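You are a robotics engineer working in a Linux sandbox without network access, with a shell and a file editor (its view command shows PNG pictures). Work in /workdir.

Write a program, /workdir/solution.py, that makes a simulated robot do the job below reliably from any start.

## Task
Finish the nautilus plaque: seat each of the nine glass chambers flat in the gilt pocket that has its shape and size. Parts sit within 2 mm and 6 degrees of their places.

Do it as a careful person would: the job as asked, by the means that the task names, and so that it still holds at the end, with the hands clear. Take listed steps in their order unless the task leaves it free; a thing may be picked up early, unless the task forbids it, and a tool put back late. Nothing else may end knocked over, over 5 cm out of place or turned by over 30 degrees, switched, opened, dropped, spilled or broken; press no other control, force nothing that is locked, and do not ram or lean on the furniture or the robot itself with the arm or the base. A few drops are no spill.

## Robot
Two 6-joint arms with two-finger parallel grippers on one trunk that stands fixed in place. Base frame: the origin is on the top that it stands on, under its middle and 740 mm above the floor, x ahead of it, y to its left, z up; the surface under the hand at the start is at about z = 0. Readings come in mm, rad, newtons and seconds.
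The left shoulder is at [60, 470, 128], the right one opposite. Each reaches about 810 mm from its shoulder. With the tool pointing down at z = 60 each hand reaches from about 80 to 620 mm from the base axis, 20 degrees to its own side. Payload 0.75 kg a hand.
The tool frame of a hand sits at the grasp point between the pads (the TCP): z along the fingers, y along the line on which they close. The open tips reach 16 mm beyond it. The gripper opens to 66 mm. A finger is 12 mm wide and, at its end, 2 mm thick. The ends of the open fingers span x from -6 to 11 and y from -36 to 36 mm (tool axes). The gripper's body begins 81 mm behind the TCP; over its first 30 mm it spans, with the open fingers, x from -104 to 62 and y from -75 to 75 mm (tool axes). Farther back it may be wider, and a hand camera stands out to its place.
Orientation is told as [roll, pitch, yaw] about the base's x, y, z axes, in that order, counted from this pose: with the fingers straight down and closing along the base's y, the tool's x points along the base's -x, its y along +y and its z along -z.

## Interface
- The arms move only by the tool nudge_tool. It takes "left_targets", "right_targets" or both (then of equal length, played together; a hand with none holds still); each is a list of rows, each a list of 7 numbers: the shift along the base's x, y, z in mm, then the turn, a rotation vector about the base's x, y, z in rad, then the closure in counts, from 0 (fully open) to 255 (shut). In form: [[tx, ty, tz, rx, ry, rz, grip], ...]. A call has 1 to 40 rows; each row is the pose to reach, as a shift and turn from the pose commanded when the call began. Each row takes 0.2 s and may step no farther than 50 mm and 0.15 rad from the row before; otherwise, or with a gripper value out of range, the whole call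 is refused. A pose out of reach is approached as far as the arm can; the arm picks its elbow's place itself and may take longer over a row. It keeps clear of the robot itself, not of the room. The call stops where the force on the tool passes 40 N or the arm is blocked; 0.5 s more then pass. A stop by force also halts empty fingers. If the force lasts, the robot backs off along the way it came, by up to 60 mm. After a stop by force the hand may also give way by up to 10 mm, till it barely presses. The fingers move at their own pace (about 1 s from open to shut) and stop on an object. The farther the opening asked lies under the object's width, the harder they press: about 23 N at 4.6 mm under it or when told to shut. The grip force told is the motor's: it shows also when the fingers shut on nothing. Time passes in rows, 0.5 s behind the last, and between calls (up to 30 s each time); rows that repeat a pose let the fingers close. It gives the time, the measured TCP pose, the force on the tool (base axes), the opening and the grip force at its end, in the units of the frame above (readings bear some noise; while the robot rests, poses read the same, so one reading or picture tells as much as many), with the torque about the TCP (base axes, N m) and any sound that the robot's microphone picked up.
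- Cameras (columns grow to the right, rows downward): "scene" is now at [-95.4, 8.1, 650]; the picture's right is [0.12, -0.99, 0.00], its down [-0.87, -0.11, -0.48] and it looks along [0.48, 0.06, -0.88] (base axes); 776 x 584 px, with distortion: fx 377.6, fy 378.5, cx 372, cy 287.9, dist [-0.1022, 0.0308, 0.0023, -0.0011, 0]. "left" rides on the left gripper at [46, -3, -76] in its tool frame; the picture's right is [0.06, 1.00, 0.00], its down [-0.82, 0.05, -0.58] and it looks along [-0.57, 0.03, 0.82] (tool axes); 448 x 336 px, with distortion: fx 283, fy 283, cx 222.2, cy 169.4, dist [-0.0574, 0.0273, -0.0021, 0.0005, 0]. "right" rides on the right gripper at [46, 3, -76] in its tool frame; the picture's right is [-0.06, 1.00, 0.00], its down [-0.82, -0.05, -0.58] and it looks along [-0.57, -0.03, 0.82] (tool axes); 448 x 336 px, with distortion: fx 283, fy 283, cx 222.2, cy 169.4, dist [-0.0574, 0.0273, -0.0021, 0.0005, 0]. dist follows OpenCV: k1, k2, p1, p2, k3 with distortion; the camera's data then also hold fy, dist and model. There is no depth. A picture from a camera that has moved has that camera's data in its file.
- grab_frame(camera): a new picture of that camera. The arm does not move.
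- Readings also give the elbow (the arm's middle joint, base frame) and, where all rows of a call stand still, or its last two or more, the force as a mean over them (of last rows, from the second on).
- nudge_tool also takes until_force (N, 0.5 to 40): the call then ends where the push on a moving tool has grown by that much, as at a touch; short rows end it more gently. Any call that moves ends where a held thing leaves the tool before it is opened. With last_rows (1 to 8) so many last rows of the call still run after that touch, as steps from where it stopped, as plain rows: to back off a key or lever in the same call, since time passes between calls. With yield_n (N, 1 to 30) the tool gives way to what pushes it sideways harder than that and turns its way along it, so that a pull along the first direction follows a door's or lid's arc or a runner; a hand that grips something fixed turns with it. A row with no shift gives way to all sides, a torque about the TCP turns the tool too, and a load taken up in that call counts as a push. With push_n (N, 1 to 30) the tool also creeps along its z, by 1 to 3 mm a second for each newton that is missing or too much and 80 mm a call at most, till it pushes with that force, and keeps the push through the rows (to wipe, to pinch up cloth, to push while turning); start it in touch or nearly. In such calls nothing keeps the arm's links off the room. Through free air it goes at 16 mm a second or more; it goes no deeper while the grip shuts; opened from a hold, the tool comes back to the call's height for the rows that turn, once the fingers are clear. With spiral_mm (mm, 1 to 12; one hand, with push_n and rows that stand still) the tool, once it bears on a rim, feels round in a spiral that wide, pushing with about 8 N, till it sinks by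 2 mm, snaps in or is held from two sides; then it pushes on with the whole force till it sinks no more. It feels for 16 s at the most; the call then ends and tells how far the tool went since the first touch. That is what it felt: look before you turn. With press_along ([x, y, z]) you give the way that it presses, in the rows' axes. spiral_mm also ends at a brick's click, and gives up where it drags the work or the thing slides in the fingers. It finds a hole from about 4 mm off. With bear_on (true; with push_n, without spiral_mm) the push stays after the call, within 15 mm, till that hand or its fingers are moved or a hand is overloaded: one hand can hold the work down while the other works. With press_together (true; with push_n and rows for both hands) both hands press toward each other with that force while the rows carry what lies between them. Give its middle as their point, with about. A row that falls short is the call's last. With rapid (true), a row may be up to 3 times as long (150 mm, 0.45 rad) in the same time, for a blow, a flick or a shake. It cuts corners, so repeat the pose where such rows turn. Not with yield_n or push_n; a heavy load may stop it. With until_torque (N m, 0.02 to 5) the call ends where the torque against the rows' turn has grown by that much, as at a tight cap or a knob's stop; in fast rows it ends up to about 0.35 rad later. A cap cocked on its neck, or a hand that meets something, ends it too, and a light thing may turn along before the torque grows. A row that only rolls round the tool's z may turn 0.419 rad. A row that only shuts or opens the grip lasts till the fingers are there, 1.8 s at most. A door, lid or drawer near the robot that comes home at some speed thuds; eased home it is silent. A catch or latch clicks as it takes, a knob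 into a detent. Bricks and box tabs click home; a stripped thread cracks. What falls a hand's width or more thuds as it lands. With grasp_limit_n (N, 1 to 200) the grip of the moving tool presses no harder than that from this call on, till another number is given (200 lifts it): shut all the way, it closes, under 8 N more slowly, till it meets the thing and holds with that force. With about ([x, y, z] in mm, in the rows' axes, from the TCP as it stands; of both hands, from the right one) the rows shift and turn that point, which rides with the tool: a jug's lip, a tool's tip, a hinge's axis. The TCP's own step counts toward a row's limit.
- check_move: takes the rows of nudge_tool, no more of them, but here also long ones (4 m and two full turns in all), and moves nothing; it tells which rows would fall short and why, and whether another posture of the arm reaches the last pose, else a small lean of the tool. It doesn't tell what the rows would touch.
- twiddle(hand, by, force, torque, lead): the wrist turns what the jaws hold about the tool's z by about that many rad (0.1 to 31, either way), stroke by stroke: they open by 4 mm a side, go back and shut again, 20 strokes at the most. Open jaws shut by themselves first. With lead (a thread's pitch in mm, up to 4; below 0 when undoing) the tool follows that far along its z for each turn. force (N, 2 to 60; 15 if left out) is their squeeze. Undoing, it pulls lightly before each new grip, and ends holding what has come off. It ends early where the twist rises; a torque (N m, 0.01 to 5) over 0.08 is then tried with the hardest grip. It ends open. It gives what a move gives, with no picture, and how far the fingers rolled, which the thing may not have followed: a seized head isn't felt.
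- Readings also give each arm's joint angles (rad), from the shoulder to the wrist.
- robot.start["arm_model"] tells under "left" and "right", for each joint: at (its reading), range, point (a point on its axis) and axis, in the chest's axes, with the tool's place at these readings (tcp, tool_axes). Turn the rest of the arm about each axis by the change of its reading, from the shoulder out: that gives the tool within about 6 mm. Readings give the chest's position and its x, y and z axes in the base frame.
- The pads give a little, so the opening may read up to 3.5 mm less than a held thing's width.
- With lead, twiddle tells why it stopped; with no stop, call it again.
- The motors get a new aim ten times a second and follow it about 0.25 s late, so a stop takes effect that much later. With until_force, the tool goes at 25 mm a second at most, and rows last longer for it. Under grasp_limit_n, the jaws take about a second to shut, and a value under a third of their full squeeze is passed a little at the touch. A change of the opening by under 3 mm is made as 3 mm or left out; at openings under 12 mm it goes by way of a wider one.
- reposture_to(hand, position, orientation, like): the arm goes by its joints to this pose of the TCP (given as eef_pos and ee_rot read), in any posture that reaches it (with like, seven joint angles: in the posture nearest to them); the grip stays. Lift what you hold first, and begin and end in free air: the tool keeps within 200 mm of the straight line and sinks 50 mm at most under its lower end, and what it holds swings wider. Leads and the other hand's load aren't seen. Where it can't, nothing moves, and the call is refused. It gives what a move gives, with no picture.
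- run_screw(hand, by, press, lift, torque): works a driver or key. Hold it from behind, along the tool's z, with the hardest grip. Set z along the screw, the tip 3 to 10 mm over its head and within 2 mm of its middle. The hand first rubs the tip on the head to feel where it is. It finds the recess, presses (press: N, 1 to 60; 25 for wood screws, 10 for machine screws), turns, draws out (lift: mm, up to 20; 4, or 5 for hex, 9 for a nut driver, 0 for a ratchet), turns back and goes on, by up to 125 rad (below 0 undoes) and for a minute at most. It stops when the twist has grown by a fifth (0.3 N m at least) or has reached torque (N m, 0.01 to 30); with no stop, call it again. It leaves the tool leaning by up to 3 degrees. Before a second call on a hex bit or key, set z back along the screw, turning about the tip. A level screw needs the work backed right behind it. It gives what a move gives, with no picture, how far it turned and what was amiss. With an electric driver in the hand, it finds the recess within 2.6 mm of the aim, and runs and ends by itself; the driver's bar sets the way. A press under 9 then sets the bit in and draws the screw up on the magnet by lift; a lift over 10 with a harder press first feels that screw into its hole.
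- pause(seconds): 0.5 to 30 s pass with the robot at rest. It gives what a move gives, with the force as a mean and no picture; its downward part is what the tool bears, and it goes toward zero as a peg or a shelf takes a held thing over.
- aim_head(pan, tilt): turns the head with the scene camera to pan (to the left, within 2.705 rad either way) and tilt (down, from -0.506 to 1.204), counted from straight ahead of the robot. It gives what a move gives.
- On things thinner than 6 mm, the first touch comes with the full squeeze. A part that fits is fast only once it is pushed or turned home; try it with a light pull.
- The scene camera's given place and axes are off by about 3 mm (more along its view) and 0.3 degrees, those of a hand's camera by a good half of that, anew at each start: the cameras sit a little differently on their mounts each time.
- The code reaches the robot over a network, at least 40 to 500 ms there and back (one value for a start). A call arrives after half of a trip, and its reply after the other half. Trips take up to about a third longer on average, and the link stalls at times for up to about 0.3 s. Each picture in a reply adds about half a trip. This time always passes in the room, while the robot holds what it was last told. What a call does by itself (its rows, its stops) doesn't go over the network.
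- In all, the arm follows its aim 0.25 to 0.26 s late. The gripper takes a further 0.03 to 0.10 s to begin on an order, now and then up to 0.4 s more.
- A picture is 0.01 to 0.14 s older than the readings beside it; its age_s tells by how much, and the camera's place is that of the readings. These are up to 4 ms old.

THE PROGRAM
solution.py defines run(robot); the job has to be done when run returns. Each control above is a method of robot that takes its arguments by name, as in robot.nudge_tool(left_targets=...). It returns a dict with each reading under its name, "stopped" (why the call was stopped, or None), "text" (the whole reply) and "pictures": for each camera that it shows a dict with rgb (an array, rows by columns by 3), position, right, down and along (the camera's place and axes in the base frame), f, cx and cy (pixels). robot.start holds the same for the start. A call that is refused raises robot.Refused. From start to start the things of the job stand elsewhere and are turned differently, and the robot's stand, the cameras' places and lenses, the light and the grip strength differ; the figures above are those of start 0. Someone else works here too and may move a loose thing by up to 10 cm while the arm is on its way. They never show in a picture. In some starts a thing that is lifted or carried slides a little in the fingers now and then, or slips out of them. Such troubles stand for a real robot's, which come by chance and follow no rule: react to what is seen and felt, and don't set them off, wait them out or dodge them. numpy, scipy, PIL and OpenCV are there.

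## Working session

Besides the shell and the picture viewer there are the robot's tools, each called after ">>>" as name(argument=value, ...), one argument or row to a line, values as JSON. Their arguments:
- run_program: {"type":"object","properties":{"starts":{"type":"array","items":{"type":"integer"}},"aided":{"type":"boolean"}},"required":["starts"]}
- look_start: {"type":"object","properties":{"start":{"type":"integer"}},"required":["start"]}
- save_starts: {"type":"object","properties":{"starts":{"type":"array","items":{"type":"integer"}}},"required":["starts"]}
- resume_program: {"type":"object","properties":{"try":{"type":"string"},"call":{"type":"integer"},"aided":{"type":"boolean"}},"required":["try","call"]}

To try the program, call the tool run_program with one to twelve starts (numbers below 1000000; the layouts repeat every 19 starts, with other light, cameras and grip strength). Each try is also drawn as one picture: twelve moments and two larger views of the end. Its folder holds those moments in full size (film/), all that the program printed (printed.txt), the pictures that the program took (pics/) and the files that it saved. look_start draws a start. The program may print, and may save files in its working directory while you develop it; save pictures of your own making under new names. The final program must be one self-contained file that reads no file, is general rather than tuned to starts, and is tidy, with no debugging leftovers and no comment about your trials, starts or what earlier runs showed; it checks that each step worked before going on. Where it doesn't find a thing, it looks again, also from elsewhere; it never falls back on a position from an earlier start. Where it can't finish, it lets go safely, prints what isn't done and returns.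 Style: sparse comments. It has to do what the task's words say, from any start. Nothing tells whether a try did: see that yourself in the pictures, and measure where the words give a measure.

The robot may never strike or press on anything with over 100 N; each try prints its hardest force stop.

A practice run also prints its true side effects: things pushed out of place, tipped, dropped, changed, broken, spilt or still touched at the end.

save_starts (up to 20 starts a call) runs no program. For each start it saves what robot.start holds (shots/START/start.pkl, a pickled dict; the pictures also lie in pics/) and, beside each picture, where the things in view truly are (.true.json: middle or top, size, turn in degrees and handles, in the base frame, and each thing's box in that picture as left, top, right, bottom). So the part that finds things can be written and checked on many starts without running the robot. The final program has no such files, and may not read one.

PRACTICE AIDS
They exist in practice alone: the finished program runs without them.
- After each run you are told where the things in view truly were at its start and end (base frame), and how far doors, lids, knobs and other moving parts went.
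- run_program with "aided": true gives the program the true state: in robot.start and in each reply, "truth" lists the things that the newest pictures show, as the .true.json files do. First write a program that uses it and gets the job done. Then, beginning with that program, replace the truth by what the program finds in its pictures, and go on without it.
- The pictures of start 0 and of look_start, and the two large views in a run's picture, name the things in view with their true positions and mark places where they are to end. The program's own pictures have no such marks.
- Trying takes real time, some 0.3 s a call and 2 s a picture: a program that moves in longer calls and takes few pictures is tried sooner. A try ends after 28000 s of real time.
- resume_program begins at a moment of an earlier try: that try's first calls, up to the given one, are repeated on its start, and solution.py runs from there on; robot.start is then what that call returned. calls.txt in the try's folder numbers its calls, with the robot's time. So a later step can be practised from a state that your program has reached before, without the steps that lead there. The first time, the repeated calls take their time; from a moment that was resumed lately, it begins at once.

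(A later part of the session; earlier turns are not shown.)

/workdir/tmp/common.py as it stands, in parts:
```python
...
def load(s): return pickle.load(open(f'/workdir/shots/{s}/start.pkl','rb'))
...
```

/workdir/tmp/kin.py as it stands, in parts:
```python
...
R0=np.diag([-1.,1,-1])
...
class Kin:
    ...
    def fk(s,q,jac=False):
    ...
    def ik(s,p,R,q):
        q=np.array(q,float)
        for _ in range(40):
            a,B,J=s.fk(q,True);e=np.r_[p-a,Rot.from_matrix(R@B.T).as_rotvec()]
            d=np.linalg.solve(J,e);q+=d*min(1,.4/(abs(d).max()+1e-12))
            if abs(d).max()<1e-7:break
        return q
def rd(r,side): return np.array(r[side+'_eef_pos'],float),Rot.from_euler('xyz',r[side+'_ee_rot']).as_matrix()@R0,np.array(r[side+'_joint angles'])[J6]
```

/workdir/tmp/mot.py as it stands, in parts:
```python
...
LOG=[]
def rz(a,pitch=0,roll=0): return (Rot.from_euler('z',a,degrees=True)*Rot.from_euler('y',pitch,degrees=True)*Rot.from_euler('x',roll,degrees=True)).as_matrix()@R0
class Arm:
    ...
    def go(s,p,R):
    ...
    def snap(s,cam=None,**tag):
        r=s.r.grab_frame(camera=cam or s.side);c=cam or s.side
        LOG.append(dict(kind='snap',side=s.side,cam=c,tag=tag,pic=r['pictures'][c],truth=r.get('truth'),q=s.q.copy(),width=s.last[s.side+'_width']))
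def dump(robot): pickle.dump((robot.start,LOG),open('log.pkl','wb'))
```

```bash
cd /workdir; ls runs; cut -c1-900 runs/*_start20/printed.txt; tail -16 runs/*_start22/printed.txt
```

```text
002_start1
003_start0
004_start0
005_start0
006_start0
007_start0
008_start20
008_start22
{'stopped': None, 'text': 'left hand would fall short: row 1, 2 (row 1: the arm is stretched; short by 99.0 mm and 0.0 rad; no clear posture reaches the last pose from here)', 'left hand would fall short': 'row 1, 2 (row 1: the arm is stretched; short by 99.0 mm and 0.0 rad; no clear posture reaches the last pose from here)', 'truth': [{'name': 'teal glass chamber', 'centre': [229.0, 117.0, 6.0], 'size': [26.0, 27.0, 16.0], 'yaw': -166.0, 'tilt': 90, 'foot_top_z': [-12.0, 25.0]}, {'name': 'teal glass chamber', 'centre': [199.0, -161.0, 16.0], 'size': [29.0, 37.0, 16.0], 'yaw': 115.0, 'tilt': 0, 'foot_top_z': [8.0, 24.0]}, {'name': 'teal glass chamber', 'centre': [213.0, 321.0, 16.0], 'size': [32.0, 36.0, 16.0], 'yaw': 17.0, 'tilt': 0, 'foot_top_z': [8.0, 24.0]}, {'name': 'blue glass chamber', 'centre': [295.0, -223.0, 16.0], 'size': [41.0, 33.0, 16.0], 'yaw': 176.0, 'tilt': 0, 'foot_top_
l 0 [-2.4  2.2 -4.2] [-0.7  1.1 -2.0] [ 0.9  1.1 -1.2] [ 0.2  0.6 -1.0] [ 0.3 -0.3 -0.7] [ 0.0  0.2 -1.2] [ 0.1 -0.0 -0.2]
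l 1 [ 0.8 -1.9 -3.1] [ 0.2  0.7 -8.5] [ 0.2 -1.2 -1.3] [ 0.1 -1.1 -0.8] [ 0.1  0.1 -1.2] [ 0.1  0.6 -1.5] [ 0.3 -0.3  0.2]
l 0 [-0.2 -0.4  3.3] [-1.8 -0.2 -0.5] [ 0.7 -1.0  0.8] [-1.3 -0.2 -1.0] [-1.3 -0.2 -0.6] [ 0.6  0.2 -0.3] [-0.1  0.4 -0.0]
l 1 [ 0.4 -0.1  0.2] [ 0.7  0.1 -0.0] [-0.4 -0.4  0.2] [-0.3 -0.4  0.3] [-0.2 -0.4  0.4] [-0.2 -0.4  0.4] [-0.1 -0.2  0.1]
l 0 [ 0.6  0.0  1.3] [ 0.4 -0.3  0.6] [ 0.3 -0.1 -0.0] [-0.2 -0.1 -0.2] [ 0.3 -0.1 -0.5] [-0.1  0.1 -0.4] [ 0.0  0.0 -0.0]
l 1 [-0.4 -0.6 -11.2] [ 0.6 -0.4 -5.0] [-1.0 -0.3  0.3] [-1.0  0.1 -0.5] [-0.2  0.3 -0.2] [-0.0 -0.2  0.1] [-0.0 -0.5  0.1]
l 0 [ 3.7  0.6 -1.2] [-0.2  0.4  0.7] [-0.1  0.3  1.4] [-0.6  0.0  1.0] [-0.3  0.9 -0.6] [ 0.4 -0.5  1.1] [ 0.1 -0.1 -0.1]
l 1 [ 0.7  1.3  1.2] [-0.4  1.0 -2.4] [ 0.3 -0.3  0.3] [ 0.4 -0.4  0.8] [ 0.6 -0.2  1.0] [-0.3  0.1  0.8] [ 0.1 -0.1  0.1]
r 0 [-1.0  0.2  0.7] [-0.4  0.4 -2.0] [ 0.2 -1.3 -5.1] [-1.9 -1.1 -4.8] [ 0.3 -0.2 -1.7] [-0.9  1.0  0.2] [ 0.1  0.1 -0.1]
r 1 [ 0.5 -0.8 -2.6] [-0.2  0.5 -0.3] [ 1.4 -0.0  0.0] [ 0.7  0.2  0.0] [-0.1 -0.4 -0.6] [ 0.0 -0.0 -0.8] [ 0.3  0.5  0.2]
r 0 [-0.2  0.8 -0.3] [-0.0 -0.1 -1.5] [-0.2 -0.6 -0.8] [-1.1  0.0 -0.4] [ 0.2 -0.2 -0.3] [ 0.2 -0.1 -0.3] [ 0.1  0.1  0.1]
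r 1 [-0.3  0.5 -1.2] [-0.9 -0.6 -0.0] [ 0.2 -0.8 -0.3] [-0.6 -0.7 -0.2] [-0.3 -0.3 -0.1] [-0.2 -0.2 -0.0] [ 0.4 -0.0 -0.1]
r 0 [ 0.5  0.5  1.1] [ 0.5  0.4  0.8] [-0.4 -1.6  0.5] [-0.3  0.0 -0.4] [ 0.3  1.0  0.6] [-0.2  0.2 -0.7] [ 0.2 -0.1  0.0]
r 1 [ 4.0  0.8 -6.9] [-0.1  0.5 -7.7] [-1.1 -1.1 -5.4] [-1.1 -1.1 -5.2] [ 1.3  1.1 -5.1] [ 0.2  0.2 -5.0] [-0.0  0.1  0.0]
r 0 [-0.2  2.3 -1.5] [-1.1 -0.1 -8.5] [ 0.4 -0.4 -2.6] [-1.5  0.9  0.5] [-0.6  1.3  2.2] [-0.0 -0.8  2.6] [ 0.1 -0.2 -0.1]
r 1 [-2.5  1.0  0.3] [-0.1 -0.5 -0.7] [-1.7  0.3 -0.2] [-0.8  0.3 -0.2] [ 0.5 -0.0  0.2] [ 0.2  0.5 -0.2] [-0.2 -0.8 -0.0]
l 0 [-1.9 -1.7 -3.6] [-0.7  1.1 -7.9] [ 0.2  0.6 -3.4] [-0.1  0.2 -1.5] [-0.4  0.3  1.6] [ 0.2  0.5  2.0] [-0.1 -0.2  0.2]
l 1 [ 0.2 -1.8 -3.4] [ 0.5 -0.5 -5.6] [-0.6  0.8 -2.3] [-0.5  0.7 -2.1] [-0.3 -0.3 -1.7] [-0.3 -0.4 -1.7] [-0.1 -0.1 -0.2]
l 0 [ 0.0 -1.7  2.5] [-0.8  0.8 -3.7] [-0.7  1.1 -1.3] [ 0.0  0.4 -0.8] [ 0.5 -0.8 -0.6] [ 0.0  0.1 -0.5] [ 0.0  0.0 -0.1]
l 1 [-1.4 -0.0 -0.9] [-0.5  0.1 -0.3] [ 0.7 -0.6  0.1] [-0.2 -0.9  0.2] [-0.3  0.2  0.2] [-0.3  0.3  0.2] [-0.1  0.2  0.0]
l 0 [ 0.3  0.6  2.4] [ 0.3  0.2  0.1] [-0.3  0.5 -1.7] [ 0.2  0.8 -1.3] [ 0.1  0.6 -1.2] [-1.7 -0.7 -0.2] [-0.1  0.4 -0.1]
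l 1 [-0.7 -1.8 -6.6] [ 0.9 -0.7 -6.4] [-1.3 -0.4  0.7] [-0.7 -0.0 -1.0] [ 0.3  0.7 -0.9] [ 0.3 -0.3 -0.9] [-0.2 -0.1  0.1]
l 0 [ 3.4  2.5 -1.1] [-0.7  0.3 -0.8] [ 1.5  1.5 -0.4] [ 2.1 -1.2  2.4] [-0.3 -0.3  1.3] [-0.8  0.2 -0.8] [ 0.2  0.1  0.1]
l 1 [-0.6  0.4  3.5] [ 0.0  0.0  0.0] [ 0.2  0.0 -1.3] [-0.3  0.1 -1.4] [-0.4  0.5 -1.4] [-0.3  0.4 -1.3] [ 0.1  0.2  0.1]
r 0 [-0.9 -0.0 -4.3] [ 0.3 -1.1 -4.0] [-0.6  1.2 -0.9] [-0.7  1.0 -0.5] [ 0.8  0.1 -0.0] [-1.3  1.6  2.9] [ 0.3 -0.1 -0.1]
r 1 [ 2.5 -1.3 -2.8] [ 0.3 -0.4 -1.0] [ 0.2  0.4  1.1] [-0.1  0.4  1.5] [-0.5 -0.8  0.5] [-0.6 -0.7  0.8] [ 0.1  0.1 -0.4]
r 0 [-0.0  1.0 -1.5] [ 0.7  0.2 -2.1] [-1.2  0.5 -1.9] [-1.1 -0.5 -1.5] [-0.5 -0.5  1.0] [ 0.1  1.2  0.7] [ 0.4 -0.2  0.1]
r 1 [ 0.7  2.0  0.1] [-0.6 -0.1  0.5] [ 0.0 -1.4 -0.8] [-0.3  0.9  1.5] [ 0.5  0.0  1.5] [-0.1 -0.1  1.8] [ 0.5  0.3  0.1]
r 0 [-0.4 -0.4  1.8] [-0.4 -0.7 -1.8] [-0.6 -0.4 -1.7] [ 0.3 -0.3 -0.5] [ 0.3 -0.3 -0.2] [ 0.5 -0.3  0.6] [ 0.0 -0.1  0.0]
r 1 [ 2.5  1.0 -7.3] [ 0.0 -1.5 -12.0] [ 0.2  0.1 -1.9] [ 0.9  0.7 -1.7] [-0.6  0.4 -1.4] [ 0.1 -1.0 -2.9] [-0.3  0.1 -0.0]
r 0 [ 0.3  0.5 -6.5] [-0.9  0.4 -3.8] [-0.3 -0.6 -1.3] [-0.6  1.7  5.3] [ 1.2  1.5  0.5] [ 0.6  0.5 -0.7] [ 0.1 -0.4  0.2]
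r 1 [-1.3  1.9  1.1] [-1.0  0.3 -1.8] [ 0.7  0.2  0.2] [ 0.1  0.2  0.7] [ 0.1  0.3  0.8] [ 0.1  0.2  0.8] [ 0.3  0.7  0.0]
```

```bash
cd /workdir/tmp; cat > i.py <<'E'
from common import *
from kin import *
np.set_printoptions(suppress=True,linewidth=200,precision=1)
for run in ('008_start20','008_start22'):
  st,L=pickle.load(open(f'../runs/{run}/log.pkl','rb'))
  for side in ('left','right'):
    K=Kin(st,side);p,R,q=rd(st,side);R=R0.copy();D=[]
    for l in L:
        if l['side']!=side: continue
        r=np.array(l['rows'][-1]);p=p+r[:3];R=Rot.from_rotvec(r[3:6]).as_matrix()@R
        qc=K.ik(p,R,l['q1']);D.append(np.r_[(qc-l['q1'])*1e3,(l['q1']-l['q0'])*1e3,l['n']])
    D=np.array(D)[1:-2];out=[]
    for j in range(6):
        lag=D[:,j];dq=D[:,6+j];sm=D[:,12]<=3
        f=lambda m:'%5.1f±%.1f'%(np.median(lag[m]),lag[m].std()) if m.sum()>1 else '    -    '
        out.append(f'J{j+1} '+f(sm&(dq>1.5))+' '+f(sm&(dq<-1.5))+' big '+f(~sm&(dq>30))+' '+f(~sm&(dq<-30)))
    print(run,side);print('\n'.join(out))
E
python3 i.py
```

```text
008_start20 left
J1   1.6±1.9  -4.5±2.1 big   0.3±1.3  -4.7±1.5
J2  -1.8±4.1 -37.5±3.6 big  -3.7±4.0 -32.4±0.6
J3   5.0±5.8  -4.4±0.3 big  10.2±2.1  -5.3±7.4
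J4   1.1±4.4  -1.9±3.3 big     -         -    
J5  -7.8±4.2 -12.4±4.4 big  -7.6±5.9 -16.5±1.0
J6   0.6±4.1  -1.5±2.5 big   3.5±1.7  -7.0±3.6
008_start20 right
J1   3.3±1.3  -0.9±1.4 big   3.3±1.8   1.0±0.8
J2  -1.0±2.3 -31.1±4.3 big  -4.6±4.3 -29.8±2.3
J3   9.3±6.9  -0.1±1.5 big  11.0±2.2  -5.5±6.9
J4   4.2±2.7  -0.4±2.4 big     -         -    
J5 -13.0±2.7 -14.7±5.9 big -12.7±4.3     -    
J6   0.3±2.6  -2.9±2.5 big   4.1±2.7  -3.2±1.6
008_start22 left
J1   3.2±1.2  -5.1±1.9 big   3.0±1.6  -4.0±1.1
J2  -1.3±2.2 -28.3±2.8 big  -0.8±2.3 -30.5±0.5
J3   5.6±4.1  -1.8±1.4 big  12.1±0.5  -9.5±4.1
J4   0.9±4.0  -4.0±2.6 big     -         -    
J5 -10.7±3.8 -12.9±3.6 big  -6.3±3.8 -17.7±0.4
J6   3.4±2.1  -0.2±4.4 big   2.5±2.3  -3.4±3.0
008_start22 right
J1   3.9±0.6  -1.3±2.1 big   3.3±2.2   0.3±1.5
J2 -18.1±8.7 -32.7±2.7 big  -8.1±3.9 -30.9±1.7
J3  10.4±7.2   3.2±4.6 big   8.9±1.1   3.0±6.0
J4   2.7±2.9  -0.7±1.7 big     -         -    
J5 -13.6±3.9 -18.5±4.8 big -15.5±3.7     -    
J6   4.1±3.1  -2.3±3.7 big   2.3±2.0  -6.0±3.2
```

```bash
cd /workdir; sed -i 's/^PLAY=.*/PLAY=np.array([3,15,6,2,3,2.5])*1e-3/' tmp/mot.py; (cat tmp/kin.py; grep -v '^from kin' tmp/mot.py) > solution.py; cat >> solution.py <<'E'
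SIZES=[(26,27),(29,37),(32,36),(41,33),(48,34),(38,43),(44,58),(50,52),(66,52)]
def run(robot):
    T=[t for t in robot.start['truth'] if t['name'].endswith('chamber')]
    arms={s:Arm(robot,s) for s in ('left','right')}
    for side,sg in (('left',1),('right',-1)):
        arms[side].go(np.array([330,sg*520,200.]),rz(0))
    arms['left'].snap('scene')
    T=[t for t in LOG[-1]['truth'] if t['name'].endswith('chamber')]
    for side,sg in (('left',1),('right',-1)):
        A=arms[side];sh=np.array([60,470*sg])
        def ok(p,R):
            q=A.ik(p,R);c=A.K.fk(A.q+A.lag)
            if abs(q[5])>2.95 or q[2]<.6: return False
            return True
        for t in T:
            if t['centre'][1]*sg<0: continue
            k=SIZES.index(tuple(int(v) for v in t['size'][:2]));c=np.array(t['centre'][:2]);d=(c-sh)/np.linalg.norm(c-sh);h=np.degrees(np.arctan2(d[1],d[0]))
            A.go(np.r_[c-14*d,118],rz(h));A.snap(k=k,v=1)
            for hh in (t['yaw']+90-188+37*k,t['yaw']+90-8+37*k):
                rel=(hh-h+180)%360-180
                if abs(rel)<(165 if np.linalg.norm(c-sh)>260 else 100): break
            A.go(np.r_[c,105],rz(hh));A.go(np.r_[c,78],rz(hh));A.snap(k=k,v=2)
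            A.go(np.r_[c,118],rz(hh))
        for p,h,pt in (((235,10*sg,135),-60,0),((235,20*sg,110),-150,0),((215,20*sg,110),20,0)):
            A.go(np.array(p,float),rz(h*sg,pt));A.snap(k=-1,v=0)
        A.go(np.array([280,sg*250,180.]),rz(-45*sg))
        A.go(np.array([330,sg*520,200.]),rz(0))
    LOG[:]=[l for l in LOG if l['kind']=='snap']
    dump(robot)
E
```

```text
(no output)
```

>>> run_program(
  starts=[19,20,21,23,24,25,29,31,32,34,35,37],
  aided=true,
)

```text
start 19: the program ran to its end; ended at 139 s after 81 calls; force stops 0; side effects: none; picture: runs/009_start19/film.png
truly, at the start (base frame, mm): teal glass chamber middle [178.0, 152.0, 16.0], turned -155.0 degrees; teal glass chamber middle [255.0, -231.0, 16.0], turned 27.0 degrees; teal glass chamber middle [247.0, 202.0, 16.0], turned -149.0 degrees; blue glass chamber middle [181.0, -234.0, 16.0], turned 43.0 degrees; blue glass chamber middle [186.0, 302.0, 16.0], turned -177.0 degrees; green glass chamber middle [310.0, -310.0, 16.0], turned 72.0 degrees; green glass chamber middle [324.0, 173.0, 16.0], turned 37.0 degrees; white glass chamber middle [197.0, -337.0, 16.0], turned 179.0 degrees; brown glass chamber middle [331.0, 343.0, 16.0], turned 132.0 degrees; nautilus plaque middle [248.0, -5.0, 13.0], turned -90.0 degrees; left glass chamber board middle [248.0, 245.0, 4.0], turned -90.0 degrees; right glass chamber board middle [248.0, -255.0, 4.0], turned -90.0 degrees
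truly, at the end (base frame, mm): teal glass chamber middle [178.0, 152.0, 16.0], turned -155.0 degrees; teal glass chamber middle [255.0, -231.0, 16.0], turned 27.0 degrees; teal glass chamber middle [247.0, 202.0, 16.0], turned -149.0 degrees; blue glass chamber middle [181.0, -234.0, 16.0], turned 43.0 degrees; blue glass chamber middle [186.0, 302.0, 16.0], turned -177.0 degrees; green glass chamber middle [310.0, -310.0, 16.0], turned 72.0 degrees; green glass chamber middle [324.0, 173.0, 16.0], turned 37.0 degrees; white glass chamber middle [197.0, -337.0, 16.0], turned 179.0 degrees; brown glass chamber middle [331.0, 343.0, 16.0], turned 132.0 degrees; right glass chamber board middle [248.0, -255.0, 4.0], turned -90.0 degrees; left glass chamber board middle [248.0, 245.0, 4.0], turned -90.0 degrees

start 20: the program ran to its end; ended at 159 s after 81 calls; force stops 0; side effects: none; picture: runs/009_start20/film.png
truly, at the start (base frame, mm): teal glass chamber middle [229.0, 117.0, 6.0], turned -166.0 degrees; teal glass chamber middle [199.0, -161.0, 16.0], turned 115.0 degrees; teal glass chamber middle [213.0, 321.0, 16.0], turned 17.0 degrees; blue glass chamber middle [295.0, -223.0, 16.0], turned 176.0 degrees; blue glass chamber middle [346.0, 140.0, 14.0], turned -11.0 degrees; green glass chamber middle [325.0, -330.0, 16.0], turned -56.0 degrees; green glass chamber middle [266.0, 198.0, 16.0], turned 161.0 degrees; white glass chamber middle [197.0, -340.0, 16.0], turned -60.0 degrees; brown glass chamber middle [320.0, 289.0, 16.0], turned -101.0 degrees; right glass chamber board middle [248.0, -255.0, 4.0], turned -90.0 degrees; left glass chamber board middle [252.0, 249.0, 4.0], turned -92.0 degrees
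truly, at the end (base frame, mm): teal glass chamber middle [229.0, 117.0, 6.0], turned -166.0 degrees; teal glass chamber middle [199.0, -161.0, 16.0], turned 115.0 degrees; teal glass chamber middle [213.0, 321.0, 16.0], turned 17.0 degrees; blue glass chamber middle [295.0, -223.0, 16.0], turned 176.0 degrees; blue glass chamber middle [346.0, 140.0, 14.0], turned -11.0 degrees; green glass chamber middle [325.0, -330.0, 16.0], turned -56.0 degrees; green glass chamber middle [266.0, 198.0, 16.0], turned 161.0 degrees; white glass chamber middle [197.0, -340.0, 16.0], turned -60.0 degrees; brown glass chamber middle [320.0, 289.0, 16.0], turned -101.0 degrees; right glass chamber board middle [248.0, -255.0, 4.0], turned -90.0 degrees; left glass chamber board middle [252.0, 249.0, 4.0], turned -92.0 degrees

start 21: the program ran to its end; ended at 149 s after 78 calls; force stops 0; side effects: none; picture: runs/009_start21/film.png
truly, at the start (base frame, mm): teal glass chamber middle [254.0, 162.0, 16.0], turned -127.0 degrees; teal glass chamber middle [322.0, -301.0, 16.0], turned 174.0 degrees; teal glass chamber middle [206.0, 257.0, 16.0], turned 39.0 degrees; blue glass chamber middle [219.0, -161.0, 16.0], turned -81.0 degrees; blue glass chamber middle [156.0, 323.0, 16.0], turned 134.0 degrees; green glass chamber middle [170.0, -351.0, 15.0], turned -19.0 degrees; green glass chamber middle [327.0, 190.0, 16.0], turned -98.0 degrees; white glass chamber middle [165.0, -271.0, 15.0], turned -152.0 degrees; brown glass chamber middle [329.0, 275.0, 16.0], turned 20.0 degrees; nautilus plaque middle [248.0, -5.0, 13.0], turned -90.0 degrees; left glass chamber board middle [248.0, 245.0, 4.0], turned -90.0 degrees; right glass chamber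 board middle [258.0, -247.0, 4.0], turned -87.0 degrees
truly, at the end (base frame, mm): teal glass chamber middle [254.0, 162.0, 16.0], turned -127.0 degrees; teal glass chamber middle [322.0, -301.0, 16.0], turned 174.0 degrees; teal glass chamber middle [206.0, 257.0, 16.0], turned 39.0 degrees; blue glass chamber middle [219.0, -161.0, 16.0], turned -81.0 degrees; blue glass chamber middle [156.0, 323.0, 16.0], turned 134.0 degrees; green glass chamber middle [170.0, -351.0, 15.0], turned -19.0 degrees; green glass chamber middle [327.0, 190.0, 16.0], turned -98.0 degrees; white glass chamber middle [165.0, -271.0, 15.0], turned -152.0 degrees; brown glass chamber middle [329.0, 275.0, 16.0], turned 20.0 degrees; right glass chamber board middle [258.0, -247.0, 4.0], turned -87.0 degrees; left glass chamber board middle [248.0, 245.0, 4.0], turned -90.0 degrees

start 23: the program ran to its end; ended at 134 s after 79 calls; force stops 0; side effects: none; picture: runs/009_start23/film.png
truly, at the start (base frame, mm): teal glass chamber middle [209.0, 149.0, 16.0], turned 117.0 degrees; teal glass chamber middle [245.0, -150.0, 16.0], turned 85.0 degrees; teal glass chamber middle [284.0, 226.0, 16.0], turned 98.0 degrees; blue glass chamber middle [150.0, -173.0, 14.0], turned 1.0 degrees; blue glass chamber middle [203.0, 325.0, 16.0], turned -60.0 degrees; green glass chamber middle [233.0, -255.0, 16.0], turned -167.0 degrees; green glass chamber middle [341.0, 158.0, 15.0], turned -61.0 degrees; white glass chamber middle [246.0, -358.0, 16.0], turned -29.0 degrees; brown glass chamber middle [352.0, 341.0, 13.0], turned -32.0 degrees; right glass chamber board middle [248.0, -255.0, 4.0], turned -90.0 degrees; left glass chamber board middle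 [248.0, 245.0, 4.0], turned -90.0 degrees
truly, at the end (base frame, mm): teal glass chamber middle [209.0, 149.0, 16.0], turned 117.0 degrees; teal glass chamber middle [245.0, -150.0, 16.0], turned 85.0 degrees; teal glass chamber middle [284.0, 226.0, 16.0], turned 98.0 degrees; blue glass chamber middle [150.0, -173.0, 14.0], turned 1.0 degrees; blue glass chamber middle [203.0, 325.0, 16.0], turned -60.0 degrees; green glass chamber middle [233.0, -255.0, 16.0], turned -167.0 degrees; green glass chamber middle [341.0, 158.0, 15.0], turned -61.0 degrees; white glass chamber middle [246.0, -358.0, 16.0], turned -29.0 degrees; brown glass chamber middle [352.0, 341.0, 13.0], turned -32.0 degrees; right glass chamber board middle [248.0, -255.0, 4.0], turned -90.0 degrees; left glass chamber board middle [248.0, 245.0, 4.0], turned -90.0 degrees

start 24: the program ran to its end; ended at 156 s after 75 calls; force stops 0; side effects: none; picture: runs/009_start24/film.png
truly, at the start (base frame, mm): teal glass chamber middle [198.0, 160.0, 16.0], turned -50.0 degrees; teal glass chamber middle [209.0, -284.0, 16.0], turned -87.0 degrees; teal glass chamber middle [189.0, 226.0, 16.0], turned -104.0 degrees; blue glass chamber middle [142.0, -174.0, 11.0], turned -45.0 degrees; blue glass chamber middle [152.0, 312.0, 14.0], turned -136.0 degrees; green glass chamber middle [236.0, -176.0, 16.0], turned 61.0 degrees; green glass chamber middle [353.0, 152.0, 12.0], turned 152.0 degrees; white glass chamber middle [192.0, -373.0, 16.0], turned -8.0 degrees; brown glass chamber middle [346.0, 318.0, 14.0], turned -55.0 degrees; right glass chamber board middle [248.0, -256.0, 4.0], turned -89.0 degrees; left glass chamber board middle [248.0, 245.0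, 4.0], turned -90.0 degrees
truly, at the end (base frame, mm): teal glass chamber middle [198.0, 160.0, 16.0], turned -50.0 degrees; teal glass chamber middle [209.0, -284.0, 16.0], turned -87.0 degrees; teal glass chamber middle [189.0, 226.0, 16.0], turned -104.0 degrees; blue glass chamber middle [142.0, -174.0, 11.0], turned -45.0 degrees; blue glass chamber middle [152.0, 312.0, 14.0], turned -136.0 degrees; green glass chamber middle [236.0, -176.0, 16.0], turned 61.0 degrees; green glass chamber middle [353.0, 152.0, 12.0], turned 152.0 degrees; white glass chamber middle [192.0, -373.0, 16.0], turned -8.0 degrees; brown glass chamber middle [346.0, 318.0, 14.0], turned -55.0 degrees; right glass chamber board middle [248.0, -256.0, 4.0], turned -89.0 degrees; left glass chamber board middle [248.0, 245.0, 4.0], turned -90.0 degrees

start 25: the program ran to its end; ended at 130 s after 77 calls; force stops 0; side effects: none; picture: runs/009_start25/film.png
truly, at the start (base frame, mm): teal glass chamber middle [267.0, 227.0, 16.0], turned -9.0 degrees; teal glass chamber middle [315.0, -260.0, 16.0], turned 146.0 degrees; teal glass chamber middle [171.0, 89.0, 16.0], turned 28.0 degrees; blue glass chamber middle [337.0, -195.0, 16.0], turned -168.0 degrees; blue glass chamber middle [163.0, 193.0, 16.0], turned 57.0 degrees; green glass chamber middle [322.0, -365.0, 16.0], turned -93.0 degrees; green glass chamber middle [292.0, 102.0, 16.0], turned -93.0 degrees; white glass chamber middle [152.0, -335.0, 15.0], turned -175.0 degrees; brown glass chamber middle [319.0, 316.0, 14.0], turned 30.0 degrees; right glass chamber board middle [248.0, -305.0, 4.0], turned -90.0 degrees; left glass chamber board middle [248.0, 195.0, 4.0], turned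 -90.0 degrees
truly, at the end (base frame, mm): teal glass chamber middle [267.0, 227.0, 16.0], turned -9.0 degrees; teal glass chamber middle [315.0, -260.0, 16.0], turned 146.0 degrees; teal glass chamber middle [171.0, 89.0, 16.0], turned 28.0 degrees; blue glass chamber middle [337.0, -195.0, 16.0], turned -168.0 degrees; blue glass chamber middle [163.0, 193.0, 16.0], turned 57.0 degrees; green glass chamber middle [322.0, -365.0, 16.0], turned -93.0 degrees; green glass chamber middle [292.0, 102.0, 16.0], turned -93.0 degrees; white glass chamber middle [152.0, -335.0, 15.0], turned -175.0 degrees; brown glass chamber middle [319.0, 316.0, 14.0], turned 30.0 degrees; right glass chamber board middle [248.0, -305.0, 4.0], turned -90.0 degrees; left glass chamber board middle [248.0, 195.0, 4.0], turned -90.0 degrees

start 29: the program ran to its end; ended at 134 s after 77 calls; force stops 0; side effects: none; picture: runs/009_start29/film.png
truly, at the start (base frame, mm): teal glass chamber middle [257.0, 219.0, 16.0], turned 142.0 degrees; teal glass chamber middle [201.0, 267.0, 16.0], turned -142.0 degrees; blue glass chamber middle [169.0, -201.0, 16.0], turned 46.0 degrees; blue glass chamber middle [171.0, 175.0, 16.0], turned 47.0 degrees; green glass chamber middle [278.0, -233.0, 16.0], turned 159.0 degrees; green glass chamber middle [346.0, 201.0, 15.0], turned -78.0 degrees; white glass chamber middle [198.0, -357.0, 16.0], turned -104.0 degrees; brown glass chamber middle [343.0, 345.0, 16.0], turned 71.0 degrees; nautilus plaque middle [248.0, -5.0, 13.0], turned -90.0 degrees; left glass chamber board middle [253.0, 265.0, 4.0], turned -92.0 degrees; right glass chamber board middle [248.0, -255.0, 4.0], turned -90.0 degrees
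truly, at the end (base frame, mm): teal glass chamber middle [257.0, 219.0, 16.0], turned 142.0 degrees; teal glass chamber middle [345.0, -335.0, 13.0], turned 64.0 degrees; teal glass chamber middle [201.0, 267.0, 16.0], turned -142.0 degrees; blue glass chamber middle [169.0, -201.0, 16.0], turned 46.0 degrees; blue glass chamber middle [171.0, 175.0, 16.0], turned 47.0 degrees; green glass chamber middle [278.0, -233.0, 16.0], turned 159.0 degrees; green glass chamber middle [346.0, 201.0, 15.0], turned -78.0 degrees; white glass chamber middle [198.0, -357.0, 16.0], turned -104.0 degrees; brown glass chamber middle [343.0, 345.0, 16.0], turned 71.0 degrees; left glass chamber board middle [253.0, 265.0, 4.0], turned -92.0 degrees; right glass chamber board middle [248.0, -255.0, 4.0], turned -90.0 degrees

start 31: the program ran to its end; ended at 125 s after 77 calls; force stops 0; side effects: none; picture: runs/009_start31/film.png
truly, at the start (base frame, mm): teal glass chamber middle [195.0, 141.0, 16.0], turned -54.0 degrees; teal glass chamber middle [346.0, -234.0, 13.0], turned -124.0 degrees; teal glass chamber middle [172.0, 265.0, 16.0], turned -81.0 degrees; blue glass chamber middle [148.0, -280.0, 11.0], turned -59.0 degrees; blue glass chamber middle [226.0, 286.0, 16.0], turned -90.0 degrees; green glass chamber middle [263.0, -237.0, 16.0], turned -59.0 degrees; green glass chamber middle [347.0, 202.0, 15.0], turned 92.0 degrees; white glass chamber middle [264.0, -349.0, 16.0], turned -165.0 degrees; brown glass chamber middle [290.0, 334.0, 16.0], turned 108.0 degrees; left glass chamber board middle [252.0, 248.0, 4.0], turned -89.0 degrees; right glass chamber board middle [248.0, -255.0, 4.0], turned -90.0 degrees
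truly, at the end (base frame, mm): teal glass chamber middle [195.0, 141.0, 16.0], turned -54.0 degrees; teal glass chamber middle [346.0, -234.0, 13.0], turned -124.0 degrees; teal glass chamber middle [172.0, 265.0, 16.0], turned -81.0 degrees; blue glass chamber middle [148.0, -280.0, 11.0], turned -59.0 degrees; blue glass chamber middle [226.0, 286.0, 16.0], turned -90.0 degrees; green glass chamber middle [263.0, -237.0, 16.0], turned -59.0 degrees; green glass chamber middle [347.0, 202.0, 15.0], turned 92.0 degrees; white glass chamber middle [264.0, -349.0, 16.0], turned -165.0 degrees; brown glass chamber middle [290.0, 334.0, 16.0], turned 108.0 degrees; right glass chamber board middle [248.0, -255.0, 4.0], turned -90.0 degrees; left glass chamber board middle [252.0, 248.0, 4.0], turned -89.0 degrees

start 32: the program ran to its end; ended at 152 s after 81 calls; force stops 0; side effects: none; picture: runs/009_start32/film.png
truly, at the start (base frame, mm): teal glass chamber middle [234.0, 254.0, 16.0], turned -165.0 degrees; teal glass chamber middle [330.0, -201.0, 16.0], turned 141.0 degrees; teal glass chamber middle [145.0, 236.0, 11.0], turned -99.0 degrees; blue glass chamber middle [237.0, -152.0, 16.0], turned -65.0 degrees; blue glass chamber middle [203.0, 333.0, 16.0], turned -105.0 degrees; green glass chamber middle [179.0, -210.0, 16.0], turned 179.0 degrees; green glass chamber middle [249.0, 174.0, 16.0], turned 120.0 degrees; white glass chamber middle [256.0, -361.0, 16.0], turned -163.0 degrees; brown glass chamber middle [317.0, 314.0, 16.0], turned -13.0 degrees; nautilus plaque middle [248.0, -5.0, 13.0], turned -90.0 degrees; left glass chamber board middle [253.0, 239.0, 4.0], turned -91.0 degrees; right glass chamber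 board middle [248.0, -255.0, 4.0], turned -90.0 degrees
truly, at the end (base frame, mm): teal glass chamber middle [234.0, 254.0, 16.0], turned -165.0 degrees; teal glass chamber middle [330.0, -201.0, 16.0], turned 141.0 degrees; teal glass chamber middle [145.0, 236.0, 11.0], turned -99.0 degrees; blue glass chamber middle [237.0, -152.0, 16.0], turned -65.0 degrees; blue glass chamber middle [203.0, 333.0, 16.0], turned -105.0 degrees; green glass chamber middle [179.0, -210.0, 16.0], turned 179.0 degrees; green glass chamber middle [249.0, 174.0, 16.0], turned 120.0 degrees; white glass chamber middle [256.0, -361.0, 16.0], turned -163.0 degrees; brown glass chamber middle [317.0, 314.0, 16.0], turned -13.0 degrees; right glass chamber board middle [248.0, -255.0, 4.0], turned -90.0 degrees; left glass chamber board middle [253.0, 239.0, 4.0], turned -91.0 degrees

start 34: the program ran to its end; ended at 139 s after 77 calls; force stops 0; side effects: none; picture: runs/009_start34/film.png
truly, at the start (base frame, mm): teal glass chamber middle [147.0, 251.0, 8.0], turned -138.0 degrees; teal glass chamber middle [347.0, -175.0, 13.0], turned 18.0 degrees; teal glass chamber middle [200.0, 209.0, 16.0], turned -92.0 degrees; blue glass chamber middle [163.0, -305.0, 16.0], turned -13.0 degrees; blue glass chamber middle [224.0, 350.0, 16.0], turned 106.0 degrees; green glass chamber middle [167.0, -163.0, 16.0], turned -103.0 degrees; green glass chamber middle [324.0, 203.0, 16.0], turned -41.0 degrees; brown glass chamber middle [329.0, 305.0, 16.0], turned -117.0 degrees; nautilus plaque middle [248.0, -5.0, 13.0], turned -90.0 degrees; left glass chamber board middle [248.0, 245.0, 4.0], turned -90.0 degrees; right glass chamber board middle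 [248.0, -255.0, 4.0], turned -90.0 degrees
truly, at the end (base frame, mm): teal glass chamber middle [147.0, 251.0, 8.0], turned -138.0 degrees; teal glass chamber middle [347.0, -175.0, 13.0], turned 18.0 degrees; teal glass chamber middle [276.0, 271.0, 16.0], turned -88.0 degrees; blue glass chamber middle [163.0, -305.0, 16.0], turned -13.0 degrees; blue glass chamber middle [224.0, 350.0, 16.0], turned 106.0 degrees; green glass chamber middle [167.0, -163.0, 16.0], turned -103.0 degrees; green glass chamber middle [324.0, 203.0, 16.0], turned -41.0 degrees; white glass chamber middle [339.0, -327.0, 16.0], turned 50.0 degrees; brown glass chamber middle [329.0, 305.0, 16.0], turned -117.0 degrees; right glass chamber board middle [248.0, -255.0, 4.0], turned -90.0 degrees; left glass chamber board middle [248.0, 245.0, 4.0], turned -90.0 degrees

start 35: the program ran to its end; ended at 145 s after 79 calls; force stops 0; side effects: none; picture: runs/009_start35/film.png
truly, at the start (base frame, mm): teal glass chamber middle [154.0, 149.0, 16.0], turned -52.0 degrees; teal glass chamber middle [158.0, -161.0, 16.0], turned 49.0 degrees; teal glass chamber middle [196.0, 204.0, 16.0], turned 56.0 degrees; blue glass chamber middle [199.0, -265.0, 16.0], turned -4.0 degrees; blue glass chamber middle [105.0, 234.0, 13.0], turned 93.0 degrees; green glass chamber middle [139.0, -340.0, 16.0], turned 31.0 degrees; green glass chamber middle [292.0, 193.0, 16.0], turned -20.0 degrees; white glass chamber middle [218.0, -337.0, 16.0], turned -121.0 degrees; brown glass chamber middle [251.0, 284.0, 16.0], turned -107.0 degrees; right glass chamber board middle [198.0, -255.0, 4.0], turned -90.0 degrees; left glass chamber board middle [206.0, 233.0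, 4.0], turned -92.0 degrees
truly, at the end (base frame, mm): teal glass chamber middle [154.0, 149.0, 16.0], turned -52.0 degrees; teal glass chamber middle [158.0, -161.0, 16.0], turned 49.0 degrees; teal glass chamber middle [196.0, 204.0, 16.0], turned 56.0 degrees; blue glass chamber middle [199.0, -265.0, 16.0], turned -4.0 degrees; blue glass chamber middle [105.0, 234.0, 13.0], turned 93.0 degrees; green glass chamber middle [139.0, -340.0, 16.0], turned 31.0 degrees; green glass chamber middle [292.0, 193.0, 16.0], turned -20.0 degrees; white glass chamber middle [218.0, -337.0, 16.0], turned -121.0 degrees; brown glass chamber middle [251.0, 284.0, 16.0], turned -107.0 degrees; right glass chamber board middle [198.0, -255.0, 4.0], turned -90.0 degrees; left glass chamber board middle [206.0, 233.0, 4.0], turned -92.0 degrees

start 37: the program ran to its end; ended at 140 s after 77 calls; force stops 0; side effects: none; picture: runs/009_start37/film.png
truly, at the start (base frame, mm): teal glass chamber middle [94.0, 270.0, 8.0], turned 94.0 degrees; teal glass chamber middle [168.0, -146.0, 16.0], turned -5.0 degrees; teal glass chamber middle [95.0, 219.0, 12.0], turned -147.0 degrees; blue glass chamber middle [104.0, -206.0, 15.0], turned -101.0 degrees; blue glass chamber middle [153.0, 325.0, 16.0], turned -60.0 degrees; green glass chamber middle [287.0, -252.0, 17.0], turned -118.0 degrees; green glass chamber middle [233.0, 172.0, 16.0], turned -103.0 degrees; white glass chamber middle [212.0, -380.0, 14.0], turned 161.0 degrees; brown glass chamber middle [204.0, 249.0, 16.0], turned -163.0 degrees; nautilus plaque middle [198.0, -5.0, 13.0], turned -90.0 degrees; left glass chamber board middle [198.0, 245.0, 4.0], turned -90.0 degrees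; right glass chamber board middle [198.0, -255.0, 4.0], turned -90.0 degrees
truly, at the end (base frame, mm): teal glass chamber middle [94.0, 270.0, 8.0], turned 94.0 degrees; teal glass chamber middle [168.0, -146.0, 16.0], turned -5.0 degrees; teal glass chamber middle [95.0, 219.0, 12.0], turned -147.0 degrees; blue glass chamber middle [104.0, -206.0, 15.0], turned -101.0 degrees; blue glass chamber middle [153.0, 325.0, 16.0], turned -60.0 degrees; green glass chamber middle [287.0, -252.0, 17.0], turned -118.0 degrees; green glass chamber middle [233.0, 172.0, 16.0], turned -103.0 degrees; white glass chamber middle [212.0, -380.0, 14.0], turned 161.0 degrees; brown glass chamber middle [204.0, 249.0, 16.0], turned -163.0 degrees; right glass chamber board middle [198.0, -255.0, 4.0], turned -90.0 degrees; left glass chamber board middle [198.0, 245.0, 4.0], turned -90.0 degrees
```

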